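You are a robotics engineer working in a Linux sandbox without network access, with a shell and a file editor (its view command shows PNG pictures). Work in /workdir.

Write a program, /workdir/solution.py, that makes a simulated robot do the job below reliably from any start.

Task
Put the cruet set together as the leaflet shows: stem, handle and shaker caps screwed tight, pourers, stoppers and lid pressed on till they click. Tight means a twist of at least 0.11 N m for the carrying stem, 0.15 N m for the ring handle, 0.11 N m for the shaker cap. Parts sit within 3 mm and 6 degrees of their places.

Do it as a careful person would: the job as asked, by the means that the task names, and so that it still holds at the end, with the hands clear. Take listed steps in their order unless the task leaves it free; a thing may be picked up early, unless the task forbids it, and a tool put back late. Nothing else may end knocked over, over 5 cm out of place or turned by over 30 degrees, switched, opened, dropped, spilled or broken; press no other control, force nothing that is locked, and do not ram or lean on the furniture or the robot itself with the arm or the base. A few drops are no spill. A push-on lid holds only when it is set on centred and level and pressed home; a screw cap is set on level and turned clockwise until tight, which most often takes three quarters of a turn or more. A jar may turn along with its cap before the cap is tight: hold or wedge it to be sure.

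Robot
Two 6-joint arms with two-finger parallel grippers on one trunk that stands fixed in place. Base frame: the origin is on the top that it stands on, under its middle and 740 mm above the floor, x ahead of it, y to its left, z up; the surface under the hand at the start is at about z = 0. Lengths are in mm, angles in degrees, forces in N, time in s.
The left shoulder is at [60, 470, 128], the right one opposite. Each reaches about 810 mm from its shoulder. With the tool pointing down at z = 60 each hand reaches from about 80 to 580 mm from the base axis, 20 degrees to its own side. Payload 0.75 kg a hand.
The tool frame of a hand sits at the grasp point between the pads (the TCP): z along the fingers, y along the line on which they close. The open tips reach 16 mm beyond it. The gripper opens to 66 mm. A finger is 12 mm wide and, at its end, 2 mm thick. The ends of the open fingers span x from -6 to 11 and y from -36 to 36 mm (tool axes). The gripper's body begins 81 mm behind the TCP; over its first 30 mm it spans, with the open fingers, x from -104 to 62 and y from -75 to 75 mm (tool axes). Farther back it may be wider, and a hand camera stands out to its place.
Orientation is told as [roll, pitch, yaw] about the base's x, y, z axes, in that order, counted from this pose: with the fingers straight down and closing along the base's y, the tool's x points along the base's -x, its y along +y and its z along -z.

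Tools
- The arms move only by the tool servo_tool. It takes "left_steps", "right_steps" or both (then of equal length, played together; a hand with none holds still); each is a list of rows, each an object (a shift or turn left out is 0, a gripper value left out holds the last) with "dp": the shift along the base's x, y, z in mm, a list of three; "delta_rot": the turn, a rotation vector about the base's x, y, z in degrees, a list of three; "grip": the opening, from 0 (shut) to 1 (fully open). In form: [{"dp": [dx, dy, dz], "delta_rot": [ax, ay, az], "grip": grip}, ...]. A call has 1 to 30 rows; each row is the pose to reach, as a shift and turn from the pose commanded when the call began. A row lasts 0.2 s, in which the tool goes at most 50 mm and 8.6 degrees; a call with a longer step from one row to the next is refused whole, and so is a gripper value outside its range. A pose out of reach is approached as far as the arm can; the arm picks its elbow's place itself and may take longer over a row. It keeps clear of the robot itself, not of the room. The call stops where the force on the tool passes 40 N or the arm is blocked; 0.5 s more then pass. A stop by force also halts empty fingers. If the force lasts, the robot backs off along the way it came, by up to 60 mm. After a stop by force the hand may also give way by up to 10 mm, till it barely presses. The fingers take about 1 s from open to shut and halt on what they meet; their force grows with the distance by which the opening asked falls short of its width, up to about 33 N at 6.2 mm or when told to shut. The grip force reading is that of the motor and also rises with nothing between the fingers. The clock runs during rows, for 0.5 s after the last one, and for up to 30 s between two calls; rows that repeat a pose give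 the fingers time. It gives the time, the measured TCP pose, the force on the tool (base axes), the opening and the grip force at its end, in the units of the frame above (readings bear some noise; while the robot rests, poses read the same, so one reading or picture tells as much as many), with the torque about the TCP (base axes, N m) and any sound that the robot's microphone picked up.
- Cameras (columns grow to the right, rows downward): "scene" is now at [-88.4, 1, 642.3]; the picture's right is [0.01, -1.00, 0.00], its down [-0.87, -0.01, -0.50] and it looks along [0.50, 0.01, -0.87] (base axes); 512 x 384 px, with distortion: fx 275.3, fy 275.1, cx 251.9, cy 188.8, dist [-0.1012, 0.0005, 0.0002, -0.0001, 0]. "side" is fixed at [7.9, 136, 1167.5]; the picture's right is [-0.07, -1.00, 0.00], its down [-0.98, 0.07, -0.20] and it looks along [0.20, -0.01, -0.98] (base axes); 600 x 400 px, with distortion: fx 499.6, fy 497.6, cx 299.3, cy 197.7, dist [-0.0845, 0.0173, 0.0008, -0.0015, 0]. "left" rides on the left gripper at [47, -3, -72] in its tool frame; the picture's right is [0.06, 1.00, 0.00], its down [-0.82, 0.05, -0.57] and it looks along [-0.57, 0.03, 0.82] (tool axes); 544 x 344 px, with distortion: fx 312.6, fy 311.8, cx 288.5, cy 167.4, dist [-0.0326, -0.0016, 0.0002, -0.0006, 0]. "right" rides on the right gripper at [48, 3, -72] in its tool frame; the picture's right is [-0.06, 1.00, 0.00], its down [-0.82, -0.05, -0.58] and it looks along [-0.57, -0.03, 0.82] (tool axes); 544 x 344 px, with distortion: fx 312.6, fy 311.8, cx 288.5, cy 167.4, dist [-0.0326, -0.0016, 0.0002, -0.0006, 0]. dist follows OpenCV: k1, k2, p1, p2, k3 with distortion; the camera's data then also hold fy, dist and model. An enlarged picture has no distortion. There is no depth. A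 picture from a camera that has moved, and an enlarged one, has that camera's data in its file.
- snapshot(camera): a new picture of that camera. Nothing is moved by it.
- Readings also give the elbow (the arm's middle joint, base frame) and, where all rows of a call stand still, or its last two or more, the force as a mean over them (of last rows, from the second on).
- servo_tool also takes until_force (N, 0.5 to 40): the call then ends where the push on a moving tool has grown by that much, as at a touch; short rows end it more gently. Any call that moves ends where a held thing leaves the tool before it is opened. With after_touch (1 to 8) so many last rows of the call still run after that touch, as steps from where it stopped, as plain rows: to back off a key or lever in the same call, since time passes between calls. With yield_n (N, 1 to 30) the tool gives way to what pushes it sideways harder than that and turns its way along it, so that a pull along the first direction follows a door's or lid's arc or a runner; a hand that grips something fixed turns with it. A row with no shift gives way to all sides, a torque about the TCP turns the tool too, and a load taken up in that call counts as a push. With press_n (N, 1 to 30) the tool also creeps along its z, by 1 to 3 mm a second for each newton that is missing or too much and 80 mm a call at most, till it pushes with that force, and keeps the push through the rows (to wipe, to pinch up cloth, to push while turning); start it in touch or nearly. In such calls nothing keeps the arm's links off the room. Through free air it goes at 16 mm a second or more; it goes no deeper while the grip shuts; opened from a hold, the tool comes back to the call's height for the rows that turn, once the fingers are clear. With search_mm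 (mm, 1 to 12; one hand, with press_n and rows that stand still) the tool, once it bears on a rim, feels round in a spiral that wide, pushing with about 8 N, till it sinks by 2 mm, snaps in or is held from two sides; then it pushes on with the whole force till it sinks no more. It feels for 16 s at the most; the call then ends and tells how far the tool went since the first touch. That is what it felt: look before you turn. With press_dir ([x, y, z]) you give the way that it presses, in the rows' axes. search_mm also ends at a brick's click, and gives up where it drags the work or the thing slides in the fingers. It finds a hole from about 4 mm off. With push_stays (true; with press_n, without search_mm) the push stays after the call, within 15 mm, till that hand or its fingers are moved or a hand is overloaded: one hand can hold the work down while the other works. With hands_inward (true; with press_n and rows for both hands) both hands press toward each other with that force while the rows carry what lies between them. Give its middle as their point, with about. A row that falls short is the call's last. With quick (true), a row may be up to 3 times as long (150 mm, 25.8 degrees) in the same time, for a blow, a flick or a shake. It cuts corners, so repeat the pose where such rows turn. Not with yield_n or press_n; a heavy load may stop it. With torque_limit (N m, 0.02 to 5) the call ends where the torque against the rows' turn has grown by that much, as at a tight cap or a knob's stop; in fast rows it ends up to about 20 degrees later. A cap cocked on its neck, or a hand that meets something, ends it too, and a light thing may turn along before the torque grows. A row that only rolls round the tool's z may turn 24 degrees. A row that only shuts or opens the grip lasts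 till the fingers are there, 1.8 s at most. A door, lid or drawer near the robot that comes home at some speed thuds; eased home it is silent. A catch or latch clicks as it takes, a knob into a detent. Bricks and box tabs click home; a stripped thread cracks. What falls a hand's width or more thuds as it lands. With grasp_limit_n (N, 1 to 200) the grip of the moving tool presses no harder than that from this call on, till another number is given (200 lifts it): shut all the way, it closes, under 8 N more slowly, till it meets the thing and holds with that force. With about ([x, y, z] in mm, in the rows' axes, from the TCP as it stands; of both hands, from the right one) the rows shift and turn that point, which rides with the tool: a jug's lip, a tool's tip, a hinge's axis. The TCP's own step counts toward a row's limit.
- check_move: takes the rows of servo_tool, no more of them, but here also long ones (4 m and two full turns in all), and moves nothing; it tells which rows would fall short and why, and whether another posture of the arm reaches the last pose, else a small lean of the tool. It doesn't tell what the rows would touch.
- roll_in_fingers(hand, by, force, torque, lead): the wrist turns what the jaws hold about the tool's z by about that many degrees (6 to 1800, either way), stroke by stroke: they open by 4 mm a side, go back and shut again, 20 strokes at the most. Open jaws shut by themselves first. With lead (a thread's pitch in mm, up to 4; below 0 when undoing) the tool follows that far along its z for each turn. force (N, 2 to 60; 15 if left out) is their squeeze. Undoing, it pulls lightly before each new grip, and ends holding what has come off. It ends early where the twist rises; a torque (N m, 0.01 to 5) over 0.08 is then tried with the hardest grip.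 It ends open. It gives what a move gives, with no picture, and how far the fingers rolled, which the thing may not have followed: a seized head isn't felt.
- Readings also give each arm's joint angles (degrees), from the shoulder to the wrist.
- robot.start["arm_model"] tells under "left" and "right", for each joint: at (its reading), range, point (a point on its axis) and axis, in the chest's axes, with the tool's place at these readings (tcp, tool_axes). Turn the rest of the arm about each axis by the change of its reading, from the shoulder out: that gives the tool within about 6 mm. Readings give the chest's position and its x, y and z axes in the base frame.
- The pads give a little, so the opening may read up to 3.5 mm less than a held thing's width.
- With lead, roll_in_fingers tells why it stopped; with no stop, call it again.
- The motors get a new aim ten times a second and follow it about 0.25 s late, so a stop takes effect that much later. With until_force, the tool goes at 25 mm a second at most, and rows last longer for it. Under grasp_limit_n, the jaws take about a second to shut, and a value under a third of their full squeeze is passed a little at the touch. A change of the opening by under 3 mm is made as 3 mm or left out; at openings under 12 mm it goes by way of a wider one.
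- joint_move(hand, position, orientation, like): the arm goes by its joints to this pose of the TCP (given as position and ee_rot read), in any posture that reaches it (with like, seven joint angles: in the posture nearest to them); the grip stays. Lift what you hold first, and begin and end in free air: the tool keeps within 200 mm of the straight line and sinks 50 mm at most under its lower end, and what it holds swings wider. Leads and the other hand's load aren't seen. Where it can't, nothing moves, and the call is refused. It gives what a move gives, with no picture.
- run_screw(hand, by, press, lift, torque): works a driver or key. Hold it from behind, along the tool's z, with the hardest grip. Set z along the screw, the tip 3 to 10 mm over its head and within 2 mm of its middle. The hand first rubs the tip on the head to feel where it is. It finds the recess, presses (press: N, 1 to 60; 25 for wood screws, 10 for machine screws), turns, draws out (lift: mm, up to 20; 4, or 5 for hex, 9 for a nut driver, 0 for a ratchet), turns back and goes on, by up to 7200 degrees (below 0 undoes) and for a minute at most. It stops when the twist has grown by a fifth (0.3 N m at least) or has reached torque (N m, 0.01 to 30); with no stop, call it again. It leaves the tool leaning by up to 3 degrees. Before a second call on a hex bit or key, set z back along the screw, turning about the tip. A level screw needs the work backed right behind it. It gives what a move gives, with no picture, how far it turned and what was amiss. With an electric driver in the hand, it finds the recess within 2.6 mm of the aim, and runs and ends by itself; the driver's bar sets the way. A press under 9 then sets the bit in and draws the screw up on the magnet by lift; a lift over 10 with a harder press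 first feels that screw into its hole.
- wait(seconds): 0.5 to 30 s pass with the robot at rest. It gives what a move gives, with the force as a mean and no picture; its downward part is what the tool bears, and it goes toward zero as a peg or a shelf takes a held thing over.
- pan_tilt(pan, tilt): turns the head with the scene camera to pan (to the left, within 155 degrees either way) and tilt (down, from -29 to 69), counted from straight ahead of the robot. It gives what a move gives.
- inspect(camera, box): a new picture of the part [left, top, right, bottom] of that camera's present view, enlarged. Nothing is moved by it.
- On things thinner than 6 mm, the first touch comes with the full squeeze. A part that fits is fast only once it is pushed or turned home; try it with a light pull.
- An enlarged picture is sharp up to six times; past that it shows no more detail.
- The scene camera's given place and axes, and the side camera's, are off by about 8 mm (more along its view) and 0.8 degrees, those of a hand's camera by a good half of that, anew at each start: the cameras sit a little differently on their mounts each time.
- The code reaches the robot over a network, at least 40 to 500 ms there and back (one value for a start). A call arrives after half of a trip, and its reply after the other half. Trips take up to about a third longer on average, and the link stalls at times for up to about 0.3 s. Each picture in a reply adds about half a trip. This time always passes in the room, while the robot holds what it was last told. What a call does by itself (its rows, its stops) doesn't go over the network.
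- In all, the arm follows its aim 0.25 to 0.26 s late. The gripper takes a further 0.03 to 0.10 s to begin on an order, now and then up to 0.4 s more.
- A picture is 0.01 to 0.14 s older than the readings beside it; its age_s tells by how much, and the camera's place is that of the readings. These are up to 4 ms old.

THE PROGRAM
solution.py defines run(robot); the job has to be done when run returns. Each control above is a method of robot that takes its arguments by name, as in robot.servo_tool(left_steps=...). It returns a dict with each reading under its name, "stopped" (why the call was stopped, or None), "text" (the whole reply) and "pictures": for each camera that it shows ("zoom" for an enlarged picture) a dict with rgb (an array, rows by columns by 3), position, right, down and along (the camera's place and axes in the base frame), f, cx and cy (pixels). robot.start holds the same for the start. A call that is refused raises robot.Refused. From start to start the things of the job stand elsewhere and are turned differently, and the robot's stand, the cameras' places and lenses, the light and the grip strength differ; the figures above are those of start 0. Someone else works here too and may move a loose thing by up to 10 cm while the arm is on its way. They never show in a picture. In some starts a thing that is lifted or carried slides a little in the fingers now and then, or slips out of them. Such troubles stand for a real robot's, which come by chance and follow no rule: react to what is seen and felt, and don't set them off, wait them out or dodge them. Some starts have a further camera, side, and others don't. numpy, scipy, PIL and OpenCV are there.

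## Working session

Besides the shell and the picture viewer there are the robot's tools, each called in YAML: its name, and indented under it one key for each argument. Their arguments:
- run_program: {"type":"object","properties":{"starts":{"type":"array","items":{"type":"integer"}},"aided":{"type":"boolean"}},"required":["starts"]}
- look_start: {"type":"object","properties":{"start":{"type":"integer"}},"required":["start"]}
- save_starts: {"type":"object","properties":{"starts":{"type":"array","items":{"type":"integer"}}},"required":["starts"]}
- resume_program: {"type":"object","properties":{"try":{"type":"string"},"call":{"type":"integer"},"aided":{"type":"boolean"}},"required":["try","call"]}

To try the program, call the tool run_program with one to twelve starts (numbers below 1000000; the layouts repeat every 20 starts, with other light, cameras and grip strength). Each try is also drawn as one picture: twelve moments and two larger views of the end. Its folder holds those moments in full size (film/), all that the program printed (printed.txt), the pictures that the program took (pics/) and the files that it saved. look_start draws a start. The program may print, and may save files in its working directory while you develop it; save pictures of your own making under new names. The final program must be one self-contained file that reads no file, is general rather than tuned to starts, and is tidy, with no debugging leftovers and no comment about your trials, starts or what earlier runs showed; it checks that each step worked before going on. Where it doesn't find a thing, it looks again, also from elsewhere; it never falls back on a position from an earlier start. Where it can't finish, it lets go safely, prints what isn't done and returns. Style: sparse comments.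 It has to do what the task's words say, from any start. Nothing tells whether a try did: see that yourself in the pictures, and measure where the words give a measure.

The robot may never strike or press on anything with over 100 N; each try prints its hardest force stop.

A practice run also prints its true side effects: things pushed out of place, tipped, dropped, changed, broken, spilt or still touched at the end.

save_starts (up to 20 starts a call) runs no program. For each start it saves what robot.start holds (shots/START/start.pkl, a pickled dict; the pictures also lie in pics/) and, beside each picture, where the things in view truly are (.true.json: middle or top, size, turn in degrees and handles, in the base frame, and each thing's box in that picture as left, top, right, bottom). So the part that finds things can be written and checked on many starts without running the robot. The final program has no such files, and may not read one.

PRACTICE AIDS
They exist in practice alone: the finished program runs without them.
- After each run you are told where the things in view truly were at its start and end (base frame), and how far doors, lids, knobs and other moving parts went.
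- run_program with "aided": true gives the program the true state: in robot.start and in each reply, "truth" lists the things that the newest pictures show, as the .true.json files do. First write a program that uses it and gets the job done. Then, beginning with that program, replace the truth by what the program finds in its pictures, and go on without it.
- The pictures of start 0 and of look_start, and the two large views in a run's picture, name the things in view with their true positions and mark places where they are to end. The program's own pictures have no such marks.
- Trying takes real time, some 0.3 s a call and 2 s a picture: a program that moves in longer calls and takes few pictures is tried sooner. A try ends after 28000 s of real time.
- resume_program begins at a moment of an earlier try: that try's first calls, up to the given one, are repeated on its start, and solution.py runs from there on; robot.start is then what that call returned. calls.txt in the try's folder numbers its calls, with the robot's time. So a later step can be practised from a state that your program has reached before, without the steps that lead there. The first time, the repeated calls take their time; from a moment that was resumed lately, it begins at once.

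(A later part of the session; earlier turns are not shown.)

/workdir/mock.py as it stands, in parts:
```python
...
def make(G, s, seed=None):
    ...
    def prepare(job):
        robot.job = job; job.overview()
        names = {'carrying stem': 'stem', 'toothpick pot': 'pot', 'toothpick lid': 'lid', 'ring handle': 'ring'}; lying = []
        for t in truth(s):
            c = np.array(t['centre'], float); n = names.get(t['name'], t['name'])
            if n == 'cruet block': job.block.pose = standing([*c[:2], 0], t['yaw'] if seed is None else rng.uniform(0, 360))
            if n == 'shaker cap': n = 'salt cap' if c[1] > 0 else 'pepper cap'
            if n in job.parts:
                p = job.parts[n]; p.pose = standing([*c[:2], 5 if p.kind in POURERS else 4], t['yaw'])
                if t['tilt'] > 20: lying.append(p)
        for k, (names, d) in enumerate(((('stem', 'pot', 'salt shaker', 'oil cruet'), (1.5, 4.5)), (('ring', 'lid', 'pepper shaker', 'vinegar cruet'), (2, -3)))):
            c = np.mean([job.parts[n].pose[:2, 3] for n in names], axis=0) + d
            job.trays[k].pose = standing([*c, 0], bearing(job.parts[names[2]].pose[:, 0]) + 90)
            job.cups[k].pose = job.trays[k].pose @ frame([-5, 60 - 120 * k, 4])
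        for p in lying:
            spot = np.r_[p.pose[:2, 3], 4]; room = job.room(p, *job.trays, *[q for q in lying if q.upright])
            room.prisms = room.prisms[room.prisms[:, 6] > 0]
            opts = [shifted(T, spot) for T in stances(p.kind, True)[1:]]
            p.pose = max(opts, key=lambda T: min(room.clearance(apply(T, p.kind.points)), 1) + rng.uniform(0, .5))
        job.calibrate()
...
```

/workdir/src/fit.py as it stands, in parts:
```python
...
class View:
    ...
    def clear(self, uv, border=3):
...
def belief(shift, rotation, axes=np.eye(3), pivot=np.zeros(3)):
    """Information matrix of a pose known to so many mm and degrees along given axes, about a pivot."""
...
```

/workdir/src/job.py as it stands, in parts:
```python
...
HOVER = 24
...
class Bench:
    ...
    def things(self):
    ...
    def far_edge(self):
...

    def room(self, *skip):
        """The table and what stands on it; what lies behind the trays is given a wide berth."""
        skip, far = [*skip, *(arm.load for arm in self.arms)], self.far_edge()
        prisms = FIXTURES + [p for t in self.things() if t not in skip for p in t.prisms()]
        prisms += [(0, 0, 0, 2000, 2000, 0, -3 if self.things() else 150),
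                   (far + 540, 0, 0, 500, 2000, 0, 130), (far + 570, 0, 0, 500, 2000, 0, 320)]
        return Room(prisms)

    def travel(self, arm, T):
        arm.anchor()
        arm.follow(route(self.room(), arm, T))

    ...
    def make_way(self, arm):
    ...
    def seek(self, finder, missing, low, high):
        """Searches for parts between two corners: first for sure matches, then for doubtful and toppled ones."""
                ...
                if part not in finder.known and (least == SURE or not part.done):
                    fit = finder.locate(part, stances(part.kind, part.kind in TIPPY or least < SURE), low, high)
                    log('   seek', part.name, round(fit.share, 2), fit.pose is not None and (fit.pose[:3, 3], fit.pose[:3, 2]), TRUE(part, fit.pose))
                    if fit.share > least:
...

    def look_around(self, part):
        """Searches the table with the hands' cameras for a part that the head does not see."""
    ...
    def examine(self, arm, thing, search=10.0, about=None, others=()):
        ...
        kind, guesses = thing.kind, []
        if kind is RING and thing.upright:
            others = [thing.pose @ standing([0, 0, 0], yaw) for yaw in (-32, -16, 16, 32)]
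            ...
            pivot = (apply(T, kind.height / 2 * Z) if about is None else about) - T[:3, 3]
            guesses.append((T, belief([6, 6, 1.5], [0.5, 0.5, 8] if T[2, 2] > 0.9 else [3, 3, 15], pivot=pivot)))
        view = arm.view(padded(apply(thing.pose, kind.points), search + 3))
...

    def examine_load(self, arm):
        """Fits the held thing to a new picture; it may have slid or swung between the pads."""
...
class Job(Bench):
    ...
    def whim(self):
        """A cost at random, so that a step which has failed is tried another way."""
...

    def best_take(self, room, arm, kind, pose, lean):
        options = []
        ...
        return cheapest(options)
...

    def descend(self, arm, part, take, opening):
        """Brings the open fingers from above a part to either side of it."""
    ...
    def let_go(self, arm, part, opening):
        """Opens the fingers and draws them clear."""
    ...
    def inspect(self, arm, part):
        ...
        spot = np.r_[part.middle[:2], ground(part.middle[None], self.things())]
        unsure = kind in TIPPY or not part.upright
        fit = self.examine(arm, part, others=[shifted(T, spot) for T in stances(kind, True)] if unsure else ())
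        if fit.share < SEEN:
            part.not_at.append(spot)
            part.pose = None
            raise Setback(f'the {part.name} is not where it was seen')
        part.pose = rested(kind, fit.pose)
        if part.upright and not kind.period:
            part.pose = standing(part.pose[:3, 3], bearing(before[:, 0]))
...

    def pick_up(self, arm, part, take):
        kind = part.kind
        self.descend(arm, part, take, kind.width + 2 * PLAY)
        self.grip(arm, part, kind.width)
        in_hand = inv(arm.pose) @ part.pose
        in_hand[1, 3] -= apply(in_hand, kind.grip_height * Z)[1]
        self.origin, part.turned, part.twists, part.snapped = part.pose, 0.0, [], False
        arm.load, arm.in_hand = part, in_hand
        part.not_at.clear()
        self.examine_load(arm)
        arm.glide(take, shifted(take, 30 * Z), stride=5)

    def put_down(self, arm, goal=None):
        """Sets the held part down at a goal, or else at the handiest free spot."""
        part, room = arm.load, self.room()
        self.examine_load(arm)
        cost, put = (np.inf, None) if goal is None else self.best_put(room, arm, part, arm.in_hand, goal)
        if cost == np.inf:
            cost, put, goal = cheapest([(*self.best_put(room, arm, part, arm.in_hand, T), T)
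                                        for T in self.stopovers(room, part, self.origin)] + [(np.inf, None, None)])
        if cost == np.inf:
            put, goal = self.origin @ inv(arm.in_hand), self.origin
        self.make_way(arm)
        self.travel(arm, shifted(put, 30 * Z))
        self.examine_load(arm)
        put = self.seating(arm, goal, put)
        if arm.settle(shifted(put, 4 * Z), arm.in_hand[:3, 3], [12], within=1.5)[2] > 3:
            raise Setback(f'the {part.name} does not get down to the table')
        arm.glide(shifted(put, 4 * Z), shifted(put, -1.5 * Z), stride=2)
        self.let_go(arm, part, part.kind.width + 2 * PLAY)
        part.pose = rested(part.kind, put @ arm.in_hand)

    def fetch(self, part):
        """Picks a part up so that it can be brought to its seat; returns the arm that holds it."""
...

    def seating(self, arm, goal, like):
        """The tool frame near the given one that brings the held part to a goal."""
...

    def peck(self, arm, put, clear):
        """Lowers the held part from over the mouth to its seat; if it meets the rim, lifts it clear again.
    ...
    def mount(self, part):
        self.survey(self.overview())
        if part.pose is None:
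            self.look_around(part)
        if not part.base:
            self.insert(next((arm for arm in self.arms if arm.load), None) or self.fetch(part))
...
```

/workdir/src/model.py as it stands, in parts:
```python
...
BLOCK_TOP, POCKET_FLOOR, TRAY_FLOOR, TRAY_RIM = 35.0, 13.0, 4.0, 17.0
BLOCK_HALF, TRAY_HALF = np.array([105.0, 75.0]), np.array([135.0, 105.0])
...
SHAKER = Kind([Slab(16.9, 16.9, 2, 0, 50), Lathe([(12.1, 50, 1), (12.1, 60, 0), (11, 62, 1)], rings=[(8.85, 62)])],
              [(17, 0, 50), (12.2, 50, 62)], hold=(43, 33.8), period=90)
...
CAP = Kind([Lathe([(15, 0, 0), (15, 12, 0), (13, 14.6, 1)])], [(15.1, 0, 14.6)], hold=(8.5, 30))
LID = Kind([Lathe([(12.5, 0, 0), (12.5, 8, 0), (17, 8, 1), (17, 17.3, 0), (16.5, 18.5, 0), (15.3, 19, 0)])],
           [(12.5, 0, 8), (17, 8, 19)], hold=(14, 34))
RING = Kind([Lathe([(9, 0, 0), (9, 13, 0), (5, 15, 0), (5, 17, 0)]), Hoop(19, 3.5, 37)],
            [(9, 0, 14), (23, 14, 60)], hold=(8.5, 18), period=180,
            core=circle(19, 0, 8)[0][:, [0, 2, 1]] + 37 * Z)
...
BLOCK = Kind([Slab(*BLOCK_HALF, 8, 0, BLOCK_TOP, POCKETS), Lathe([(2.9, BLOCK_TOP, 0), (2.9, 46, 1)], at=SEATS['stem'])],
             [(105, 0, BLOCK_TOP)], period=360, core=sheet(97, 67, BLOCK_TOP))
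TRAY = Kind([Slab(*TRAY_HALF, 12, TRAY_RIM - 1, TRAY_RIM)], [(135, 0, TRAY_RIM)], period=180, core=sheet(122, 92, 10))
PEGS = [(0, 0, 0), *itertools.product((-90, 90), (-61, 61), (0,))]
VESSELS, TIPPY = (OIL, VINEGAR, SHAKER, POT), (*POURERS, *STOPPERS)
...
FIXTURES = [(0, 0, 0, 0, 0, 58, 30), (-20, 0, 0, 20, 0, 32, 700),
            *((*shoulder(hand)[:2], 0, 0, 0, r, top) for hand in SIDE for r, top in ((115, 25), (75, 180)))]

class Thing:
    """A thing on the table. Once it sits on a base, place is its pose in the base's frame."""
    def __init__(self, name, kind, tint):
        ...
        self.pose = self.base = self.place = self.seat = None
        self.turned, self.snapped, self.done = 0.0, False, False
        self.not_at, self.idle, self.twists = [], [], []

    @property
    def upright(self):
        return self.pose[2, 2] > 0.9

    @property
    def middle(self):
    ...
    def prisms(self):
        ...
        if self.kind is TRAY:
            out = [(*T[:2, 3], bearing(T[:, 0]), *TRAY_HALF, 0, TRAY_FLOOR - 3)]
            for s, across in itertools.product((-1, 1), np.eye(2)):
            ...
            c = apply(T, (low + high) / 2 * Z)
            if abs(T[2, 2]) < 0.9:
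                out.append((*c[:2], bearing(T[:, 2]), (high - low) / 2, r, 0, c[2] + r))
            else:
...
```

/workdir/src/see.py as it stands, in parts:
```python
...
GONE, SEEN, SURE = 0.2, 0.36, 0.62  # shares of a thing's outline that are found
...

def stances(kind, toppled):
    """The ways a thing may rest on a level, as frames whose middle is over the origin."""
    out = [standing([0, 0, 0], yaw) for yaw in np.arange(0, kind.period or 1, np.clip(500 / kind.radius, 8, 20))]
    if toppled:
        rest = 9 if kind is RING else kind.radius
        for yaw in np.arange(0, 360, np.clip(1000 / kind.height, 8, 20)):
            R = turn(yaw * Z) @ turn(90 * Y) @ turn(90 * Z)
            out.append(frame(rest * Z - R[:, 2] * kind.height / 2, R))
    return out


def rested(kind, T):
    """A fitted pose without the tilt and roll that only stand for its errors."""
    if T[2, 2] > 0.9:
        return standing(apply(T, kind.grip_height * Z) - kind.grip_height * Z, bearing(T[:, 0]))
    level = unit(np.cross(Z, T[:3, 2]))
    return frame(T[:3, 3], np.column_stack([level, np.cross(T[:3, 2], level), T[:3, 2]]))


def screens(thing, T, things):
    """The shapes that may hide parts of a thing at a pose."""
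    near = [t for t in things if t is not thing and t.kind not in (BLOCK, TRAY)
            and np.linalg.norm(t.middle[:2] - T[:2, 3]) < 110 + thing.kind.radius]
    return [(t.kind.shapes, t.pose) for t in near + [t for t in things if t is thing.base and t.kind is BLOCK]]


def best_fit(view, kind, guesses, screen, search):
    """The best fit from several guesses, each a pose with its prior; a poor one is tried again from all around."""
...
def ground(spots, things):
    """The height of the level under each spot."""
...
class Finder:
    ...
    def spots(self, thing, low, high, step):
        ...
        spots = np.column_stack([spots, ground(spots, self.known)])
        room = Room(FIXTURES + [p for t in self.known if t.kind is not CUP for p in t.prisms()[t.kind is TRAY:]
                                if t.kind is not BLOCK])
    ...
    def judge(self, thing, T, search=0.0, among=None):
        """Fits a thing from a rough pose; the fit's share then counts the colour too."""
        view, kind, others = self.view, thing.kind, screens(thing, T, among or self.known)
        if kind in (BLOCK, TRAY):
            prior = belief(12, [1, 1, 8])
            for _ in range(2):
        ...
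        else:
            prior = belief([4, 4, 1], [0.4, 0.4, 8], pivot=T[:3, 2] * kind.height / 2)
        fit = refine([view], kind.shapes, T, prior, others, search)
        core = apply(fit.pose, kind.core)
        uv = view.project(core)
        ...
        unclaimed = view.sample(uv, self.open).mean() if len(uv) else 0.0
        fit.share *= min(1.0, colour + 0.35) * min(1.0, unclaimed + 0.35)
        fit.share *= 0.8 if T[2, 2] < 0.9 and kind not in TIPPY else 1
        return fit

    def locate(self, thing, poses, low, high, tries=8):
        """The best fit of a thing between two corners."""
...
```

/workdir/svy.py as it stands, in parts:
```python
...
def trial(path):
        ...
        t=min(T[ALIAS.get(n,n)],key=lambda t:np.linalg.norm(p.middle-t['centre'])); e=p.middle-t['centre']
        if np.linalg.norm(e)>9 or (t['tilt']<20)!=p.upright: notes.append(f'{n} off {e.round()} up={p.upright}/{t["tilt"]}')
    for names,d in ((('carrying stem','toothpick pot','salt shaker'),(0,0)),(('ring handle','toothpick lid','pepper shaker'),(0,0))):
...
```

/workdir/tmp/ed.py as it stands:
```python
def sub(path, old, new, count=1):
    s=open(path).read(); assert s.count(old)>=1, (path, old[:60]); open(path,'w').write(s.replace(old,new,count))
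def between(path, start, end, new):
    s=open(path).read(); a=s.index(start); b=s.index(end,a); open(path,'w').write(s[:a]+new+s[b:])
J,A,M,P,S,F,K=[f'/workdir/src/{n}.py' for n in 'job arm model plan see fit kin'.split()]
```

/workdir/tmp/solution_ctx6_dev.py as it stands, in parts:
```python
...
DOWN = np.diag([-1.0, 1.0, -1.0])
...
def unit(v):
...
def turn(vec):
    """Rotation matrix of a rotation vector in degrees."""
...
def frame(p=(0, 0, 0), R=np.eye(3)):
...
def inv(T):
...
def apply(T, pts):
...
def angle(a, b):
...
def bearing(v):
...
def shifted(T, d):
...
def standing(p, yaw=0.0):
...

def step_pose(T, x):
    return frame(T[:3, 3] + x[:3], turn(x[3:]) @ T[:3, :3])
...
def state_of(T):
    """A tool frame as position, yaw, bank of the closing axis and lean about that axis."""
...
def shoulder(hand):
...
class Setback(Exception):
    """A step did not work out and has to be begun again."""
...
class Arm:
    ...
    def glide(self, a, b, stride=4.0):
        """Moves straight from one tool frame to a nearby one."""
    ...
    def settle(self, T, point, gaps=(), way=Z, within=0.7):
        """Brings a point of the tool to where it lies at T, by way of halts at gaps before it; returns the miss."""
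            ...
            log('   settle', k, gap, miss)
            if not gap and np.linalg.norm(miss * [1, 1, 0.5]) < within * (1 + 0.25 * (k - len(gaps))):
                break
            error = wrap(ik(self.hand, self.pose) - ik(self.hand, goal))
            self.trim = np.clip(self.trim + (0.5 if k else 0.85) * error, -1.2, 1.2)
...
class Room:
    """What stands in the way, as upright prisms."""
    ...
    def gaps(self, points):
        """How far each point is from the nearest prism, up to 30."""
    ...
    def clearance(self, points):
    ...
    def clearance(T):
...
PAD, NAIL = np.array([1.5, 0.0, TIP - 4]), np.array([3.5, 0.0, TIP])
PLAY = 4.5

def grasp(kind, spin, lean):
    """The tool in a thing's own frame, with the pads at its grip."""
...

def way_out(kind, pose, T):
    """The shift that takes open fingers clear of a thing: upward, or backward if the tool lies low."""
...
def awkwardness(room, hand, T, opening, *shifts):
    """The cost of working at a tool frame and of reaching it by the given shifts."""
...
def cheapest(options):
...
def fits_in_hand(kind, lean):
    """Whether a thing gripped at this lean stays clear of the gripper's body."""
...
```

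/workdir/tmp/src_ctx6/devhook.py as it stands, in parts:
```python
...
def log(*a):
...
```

```bash
cd /workdir && cat > tmp/x.py <<'EOF'
exec(open('/workdir/tmp/ed.py').read())
# kin/model helpers
sub(K,'''def step_pose(T, x):''','''def stance(T):
    """0 for a frame that stands upright, 1 for one on its side, 2 for one upside down."""
    return round(angle(T[:3, 2], Z) / 90)


def step_pose(T, x):''')
sub(M,'''    @property
    def upright(self):
        return self.pose[2, 2] > 0.9

''','')
sub(M,"            if abs(T[2, 2]) < 0.9:\n","            if stance(T) == 1:\n")
sub(M,"out = [(*T[:2, 3], bearing(T[:, 0]), *TRAY_HALF, 0, TRAY_FLOOR - 3)]","out = [(*T[:2, 3], bearing(T[:, 0]), *TRAY_HALF, 0, TRAY_FLOOR - 3), (*T[:2, 3], 0, 0, 0, 1, TRAY_FLOOR + 5)]")
sub(M,'''class Thing:''','''def pinch(kind, in_hand):
    """Height and width of the grip on a thing that lies so in the hand: across it, or from end to end."""
    return (kind.height / 2, kind.height) if abs(in_hand[1, 2]) > 0.7 else (kind.grip_height, kind.width)


class Thing:''')
# plan
between(P,"def grasp(","def way_out(",'''def grasp(kind, spin, lean, roll=0):
    """The tool in a thing's own frame, with the pads at its grip."""
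    R = turn(spin * Z) @ turn(lean * Y) @ turn(roll * Z) @ DOWN
    return frame(pinch(kind, R.T)[0] * Z - R @ PAD, R)


def grip_leans(kind, start, goal):
    """The leans and rolls of the tool, each after its cost, in which a thing may go from one pose to another.

    A lean below zero brings the camera low, where it sees the seat badly.
    """
    best = {(0, 0): [(0, 0)], (1, 0): [(0, 68), (10, -58)], (1, 1): [(0, 90), (0, -90)], (2, 1): [(0, 135), (0, -135)]}
    out = [(cost + (more / (12 if -40 < lean + more < 0 else 15)) ** 2, lean + more, 0)
           for cost, lean in best.get((stance(start), stance(goal)), ()) for more in range(-35, 45, 5)]
    out = [option for option in out if fits_in_hand(kind, option[1])]
    return sorted(out + [(3, 90, 90), (3, -90, 90)] * (stance(start) == stance(goal) == 1 and kind.height < 45))


def grip_spins(kind, pose):
    """The ways round its own axis that a thing can be gripped, each with its cost.

    On a round thing that lies, the jaws may bank to keep clear of a neighbour.
    """
    if stance(pose) != 1:
        return [(spin, 0.0) for spin in range(0, 360, kind.period or 15)]
    level = bearing(pose[:3, :3].T @ np.cross(Z, pose[:3, 2]))
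    return [(level + side + bank, (bank / 12) ** 2) for side in (-90, 90)
            for bank in ((0,) if kind.period else (0, -9, 9, -17, 17, -25, 25))]


''')
# arm
sub(A,'''            if not gap and np.linalg.norm(miss * [1, 1, 0.5]) < within * (1 + 0.25 * (k - len(gaps))):
                break
''','''            near = np.linalg.norm(miss * [1, 1, 0.5]) < within * (1 + 0.25 * (k - len(gaps)))
            if not gap and (near or (k and miss @ way > 4)):
                break
''')
# see
between(S,"def stances(","def best_fit(",'''def stances(kind, toppled):
    """The ways a thing may rest on a level, as frames whose middle is over the origin."""
    out = [standing([0, 0, 0], yaw) for yaw in np.arange(0, kind.period or 1, np.clip(500 / kind.radius, 8, 20))]
    for yaw in np.arange(0, 360, np.clip(1000 / kind.height, 8, 20)) if toppled else ():
        rest, slope = (6.5, 6) if kind is RING else (kind.radius, 0)
        R = turn(yaw * Z) @ turn((90 + slope) * Y) @ turn(90 * Z)
        out.append(frame(rest * Z - R[:, 2] * kind.height / 2, R))
    return out + [frame(kind.height * Z, DOWN)] * (toppled and kind in (CAP, LID))


def rested(kind, T):
    """A fitted pose without the tilt and roll that only stand for its errors."""
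    if abs(T[2, 2]) > 0.97:
        R = turn(bearing(T[:, 0]) * Z) @ turn(90 * stance(T) * X)
        return frame(apply(T, kind.grip_height * Z) - kind.grip_height * R[:, 2], R)
    level = unit(np.cross(Z, T[:3, 2]))
    return frame(T[:3, 3], np.column_stack([level, np.cross(T[:3, 2], level), T[:3, 2]]))


def screens(thing, T, things):
    """The shapes that may hide parts of a thing at a pose."""
    return [(t.kind.shapes, t.pose) for t in things if t is not thing and t.kind is not TRAY
            and np.linalg.norm(t.middle[:2] - T[:2, 3]) < 110 + thing.kind.radius + 20 * (t.kind is BLOCK)]


''')
sub(S,'''        else:
            prior = belief([4, 4, 1], [0.4, 0.4, 8], pivot=T[:3, 2] * kind.height / 2)
''','''        else:
            leeway = 4 if fallen else 1
            prior = belief([4, 4, leeway], [0.4 * leeway, 0.4 * leeway, 8], pivot=T[:3, 2] * kind.height / 2)
''')
sub(S,"        if kind in (BLOCK, TRAY):\n            prior = belief(12","        fallen = stance(T) > 0 and kind not in TIPPY\n        if kind in (BLOCK, TRAY):\n            prior = belief(12")
sub(S,'''        fit.share *= min(1.0, colour + 0.35) * min(1.0, unclaimed + 0.35)
        fit.share *= 0.8 if T[2, 2] < 0.9 and kind not in TIPPY else 1
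''','''        fit.share *= min(1.0, colour + 0.35) * min(1.0, unclaimed + 0.35) * (0.75 if fallen else 1)
''')
sub(S,"for p in t.prisms()[t.kind is TRAY:]","for p in t.prisms()[2 * (t.kind is TRAY):]")
# job
between(J,"    def room(self","    def travel(",'''    def room(self, *skip):
        """The table and what stands on it; a lost part may be anywhere, and the leaflet leans behind the trays."""
        skip, far = [*skip, *(arm.load for arm in self.arms)], self.far_edge()
        floor = max([part.kind.height + TRAY_FLOOR for part in self.parts.values() if part.pose is None], default=-3)
        behind = [(far + 500 + gap, 0, 0, 500, 2000, 0, top) for gap, top in ((15, 45), (40, 90), (65, 135), (90, 320))]
        prisms = [p for t in self.things() if t not in skip for p in t.prisms()]
        return Room(FIXTURES + prisms + behind + [(0, 0, 0, 2000, 2000, 0, floor)])

''')
sub(J,'''                    fit = finder.locate(part, stances(part.kind, part.kind in TIPPY or least < SURE), low, high)
''','''                    fits = [finder.locate(part, stances(part.kind, part.kind in TIPPY or least < SURE), low, high)]
                    fits += [finder.judge(part, shifted(part.seat.pose @ T, k * part.seat.depth * Z), 3)
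                             for T in stances(part.kind, False) for k in (0, 0.4, 0.8) if part.held_before]
                    fit = max(fits, key=lambda f: f.share)
''')
sub(M,"self.turned, self.snapped, self.done = 0.0, False, False","self.turned, self.snapped, self.held_before, self.done = 0.0, False, False, False")
sub(J,"if kind is RING and thing.upright:","if kind is RING and not stance(thing.pose):")
sub(J,"guesses.append((T, belief([6, 6, 1.5], [0.5, 0.5, 8] if T[2, 2] > 0.9 else [3, 3, 15], pivot=pivot)))",
"""tilt = 0.5 if abs(T[2, 2]) > 0.97 else 4
            guesses.append((T, belief([6, 6, 1.5 if thing.base else 2.5], [tilt, tilt, 8 + 2 * tilt], pivot=pivot)))""")
between(J,"    def best_take(","    def descend(",'''    def best_take(self, room, arm, kind, pose, lean, roll):
        options = []
        for spin, cost in grip_spins(kind, pose):
            grip = grasp(kind, spin, lean, roll)
            T, opening = pose @ grip, pinch(kind, inv(grip))[1] + 2 * PLAY
            options.append((cost + awkwardness(room, arm.hand, T, opening, way_out(kind, pose, T)) + self.whim(), T))
        return cheapest(options)

    def best_put(self, room, arm, part, in_hand, goal):
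        """The best tool frame for bringing a held part to a goal; the ring is to lie along the block."""
        kind, options, opening = part.kind, [], pinch(part.kind, in_hand)[1] + 2 * PLAY
        seated = np.allclose(goal, part.seat.pose)
        for spin in [0] if stance(goal) else range(0, 360, 90 if kind is SHAKER and seated else 15):
            pose = goal @ standing([0, 0, 0], spin - 4 * (kind is RING and seated))
            T, rise = pose @ inv(in_hand), part.seat.depth + HOVER if seated else 30
            cost = awkwardness(room, arm.hand, T, opening, way_out(kind, pose, T), rise * Z)
            options.append((cost + self.whim() + 20 * (kind is RING and seated and spin % 180 > 0), T))
        return cheapest(options)

    def plan_carrying(self, room, part, start, goal, most=np.inf):
        """The cost, arm and tool frame of the best way to take a part from one pose to another."""
        best = (most, None, None)
        for (cost, lean, roll), arm in itertools.product(grip_leans(part.kind, start, goal), self.arms):
            if cost < best[0] and max(np.linalg.norm(T[:3, 3] - shoulder(arm.hand)) for T in (start, goal)) < 780:
                first, take = self.best_take(room, arm, part.kind, start, lean, roll)
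                if cost + first < best[0]:
                    second = self.best_put(room, arm, part, inv(take) @ start, goal)[0]
                    best = cheapest([best, (cost + first + second, arm, take)])
        return best

    def stopovers(self, room, part, start):
        """Poses in which a part could be set down in free space, as it is or more upright."""
        spots = np.array([(x, y, 0.0) for x in range(100, 480, 20) for y in range(-400, 401, 20)])
        spots[:, 2] = ground(spots, self.things())
        pegs = [(*apply(t.pose, peg)[:2], 0, 0, 0, 5, 20) for t in self.trays if t.pose is not None for peg in PEGS]
        around = Room([p for p in room.prisms if p[6] > TRAY_FLOOR] + pegs)
        spots = spots[around.gaps(spots * [1, 1, 0]) > 29]
        poses = [T for T in stances(part.kind, True) if stance(T) == 1 and stance(start)]
        poses = poses[::1 + len(poses) // 10] + [np.eye(4)] * (stance(start) < 2)
        for target in ((60, 0, 0), start[:3, 3], (400, 0, 0), (200, 130, 0), (200, -130, 0), (200, 400, 0), (200, -400, 0)):
            for spot in sorted(spots, key=lambda spot: np.linalg.norm(spot - target))[:1]:
                yield from (shifted(T, spot) for T in poses if around.clearance(apply(T, part.kind.points) + spot) > 6)

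    def choose(self, part):
        """The arm and tool frame that take a part, and where it is first set down if that is much easier."""
        room, seat = self.room(part), part.seat.pose
        best = (*self.plan_carrying(room, part, part.pose, seat), None)
        direct = best[0]  # dev
        for stop in self.stopovers(room, part, part.pose) if best[0] > 10 else ():
            second, arm, _ = self.plan_carrying(room, part, stop, seat, min(best[0], 40) - 6)
            if arm or stance(stop) < stance(part.pose):
                second = second if arm else 60
                first, arm, take = self.plan_carrying(room, part, part.pose, stop, best[0] - 6 - second)
                best = (first + second + 6, arm, take, stop) if arm else best
        if best[1] is None:
            raise Setback(f'neither arm can bring the {part.name} to its place')
        log('CHOOSE', part.name, best[1].hand, round(best[0], 1), round(direct, 1), round(angle(-best[2][:3, 2], part.pose[:3, 2])), state_of(best[2]), 'ends' * int(abs(best[2][:3, 1] @ part.pose[:3, 2]) > .7), best[3] is not None and (best[3][:3, 3], best[3][:3, 2]))
        return best[1:]

''')
sub(J,"unsure = kind in TIPPY or not part.upright","unsure = kind in TIPPY or stance(before) or part.held_before")
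sub(J,'''            part.not_at.append(spot)
''','''            part.not_at += [spot] * (fit.share < GONE or self.setbacks > 1)
''')
sub(J,"if part.upright and not kind.period:","if part.pose[2, 2] > 0.97 and not kind.period:")
between(J,"    def pick_up(","    def fetch(",'''    def pick_up(self, arm, part, take):
        height, width = pinch(part.kind, inv(take) @ part.pose)
        self.descend(arm, part, take, width + 2 * PLAY)
        self.grip(arm, part, width)
        in_hand = inv(arm.pose) @ part.pose
        in_hand[1, 3] -= apply(in_hand, height * Z)[1]
        self.origin, part.turned, part.twists, part.snapped, part.held_before = part.pose, 0.0, [], False, True
        arm.load, arm.in_hand = part, in_hand
        part.not_at.clear()
        self.examine_load(arm)
        arm.glide(take, shifted(take, 30 * Z), stride=5)

    def put_down(self, arm, goal=None):
        """Sets the held part down at a goal, or else at the handiest free spot."""
        part, room = arm.load, self.room()
        self.examine_load(arm)
        cost, put = (np.inf, None) if goal is None else self.best_put(room, arm, part, arm.in_hand, goal)
        if cost == np.inf:
            cost, put, goal = cheapest([(*self.best_put(room, arm, part, arm.in_hand, T), T)
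                                        for T in self.stopovers(room, part, self.origin)] + [(np.inf, None, None)])
        if cost == np.inf:
            put, goal = self.origin @ inv(arm.in_hand), self.origin
        self.make_way(arm)
        self.travel(arm, shifted(put, 30 * Z))
        self.examine_load(arm)
        put = seating(arm.in_hand, goal, put)
        if arm.settle(shifted(put, 4 * Z), arm.in_hand[:3, 3], [12], within=1.5)[2] > 3:
            raise Setback(f'the {part.name} does not get down to the table')
        arm.glide(shifted(put, 4 * Z), shifted(put, -1.5 * Z), stride=2)
        self.let_go(arm, part, pinch(part.kind, arm.in_hand)[1] + 2 * PLAY)
        part.pose = rested(part.kind, put @ arm.in_hand)

''')
between(J,"    def seating(","    def peck(","")
sub(J,"put = self.seating(arm, goal, put)","put = seating(arm.in_hand, goal, put, 90 if part.kind is SHAKER else 1)")
sub(P,"def way_out(",'''def seating(in_hand, goal, like, step=1):
    """The tool frame near the given one that brings a held thing to a goal, turned by a multiple of step."""
    spin = bearing((inv(goal) @ like @ in_hand)[:, 0])
    return goal @ standing([0, 0, 0], step * round(spin / step)) @ inv(in_hand)


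def way_out(''')
sub(J,'''        if part.pose is None:
            self.look_around(part)
''','''        for lost in self.parts.values():
            if lost.pose is None:
                self.look_around(lost)
''')
EOF
python3 - < tmp/x.py; grep -n "upright\b\|\[2, 2\]" src/*.py | grep -v '"""'; python3 build.py src/devhook.py; sed -i 's/p.upright/(p.pose[2,2]>.9)/g' svy.py; sed -i 's/if q.upright/if q.pose[2,2]>.9/' mock.py; cat tmp/m.py
```

```text
src/job.py:227:            tilt = 0.5 if abs(T[2, 2]) > 0.97 else 4
src/job.py:367:        if part.pose[2, 2] > 0.97 and not kind.period:
src/job.py:484:        upright = standing(part.pose[:3, 3])
src/job.py:486:        for heading in bearing(upright[:3, 3] - shoulder(arm.hand)) + np.arange(150, -151, -10):
src/job.py:487:            T = upright @ grasp(hold, heading, lean)
src/plan.py:140:    way = unit(Z - T[:3, 1] * T[2, 1]) if T[2, 2] < -0.7 else -T[:3, 2]
src/see.py:54:    if abs(T[2, 2]) > 0.97:
src/see.py:70:    if len(tries) > 1: log('   options', [(round(o[0].share, 2), round(bearing(o[1][:, 2])) if abs(o[1][2, 2]) < .9 else round(o[1][2, 2])) for o in sorted(tries, key=lambda o: -o[0].share)[:6]])  # dev
1982 lines
import mock,sys,os
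for s in range(int(os.environ['K']),20,2): mock.trial(s,None,7)
```

```bash
cd /workdir && ls && wc -l src/*.py solution.py
```

```text
build.py
dev.py
dimfit.py
exp
mock.py
mont.py
offl.py
pics
runs
shots
showfit.py
solution.py
src
start0
summ.py
svy.py
tmp
tw.py
   188 src/arm.py
   107 src/devhook.py
   276 src/fit.py
   692 src/job.py
   150 src/kin.py
   169 src/model.py
   190 src/plan.py
   209 src/see.py
  1981 solution.py
  3962 total
```

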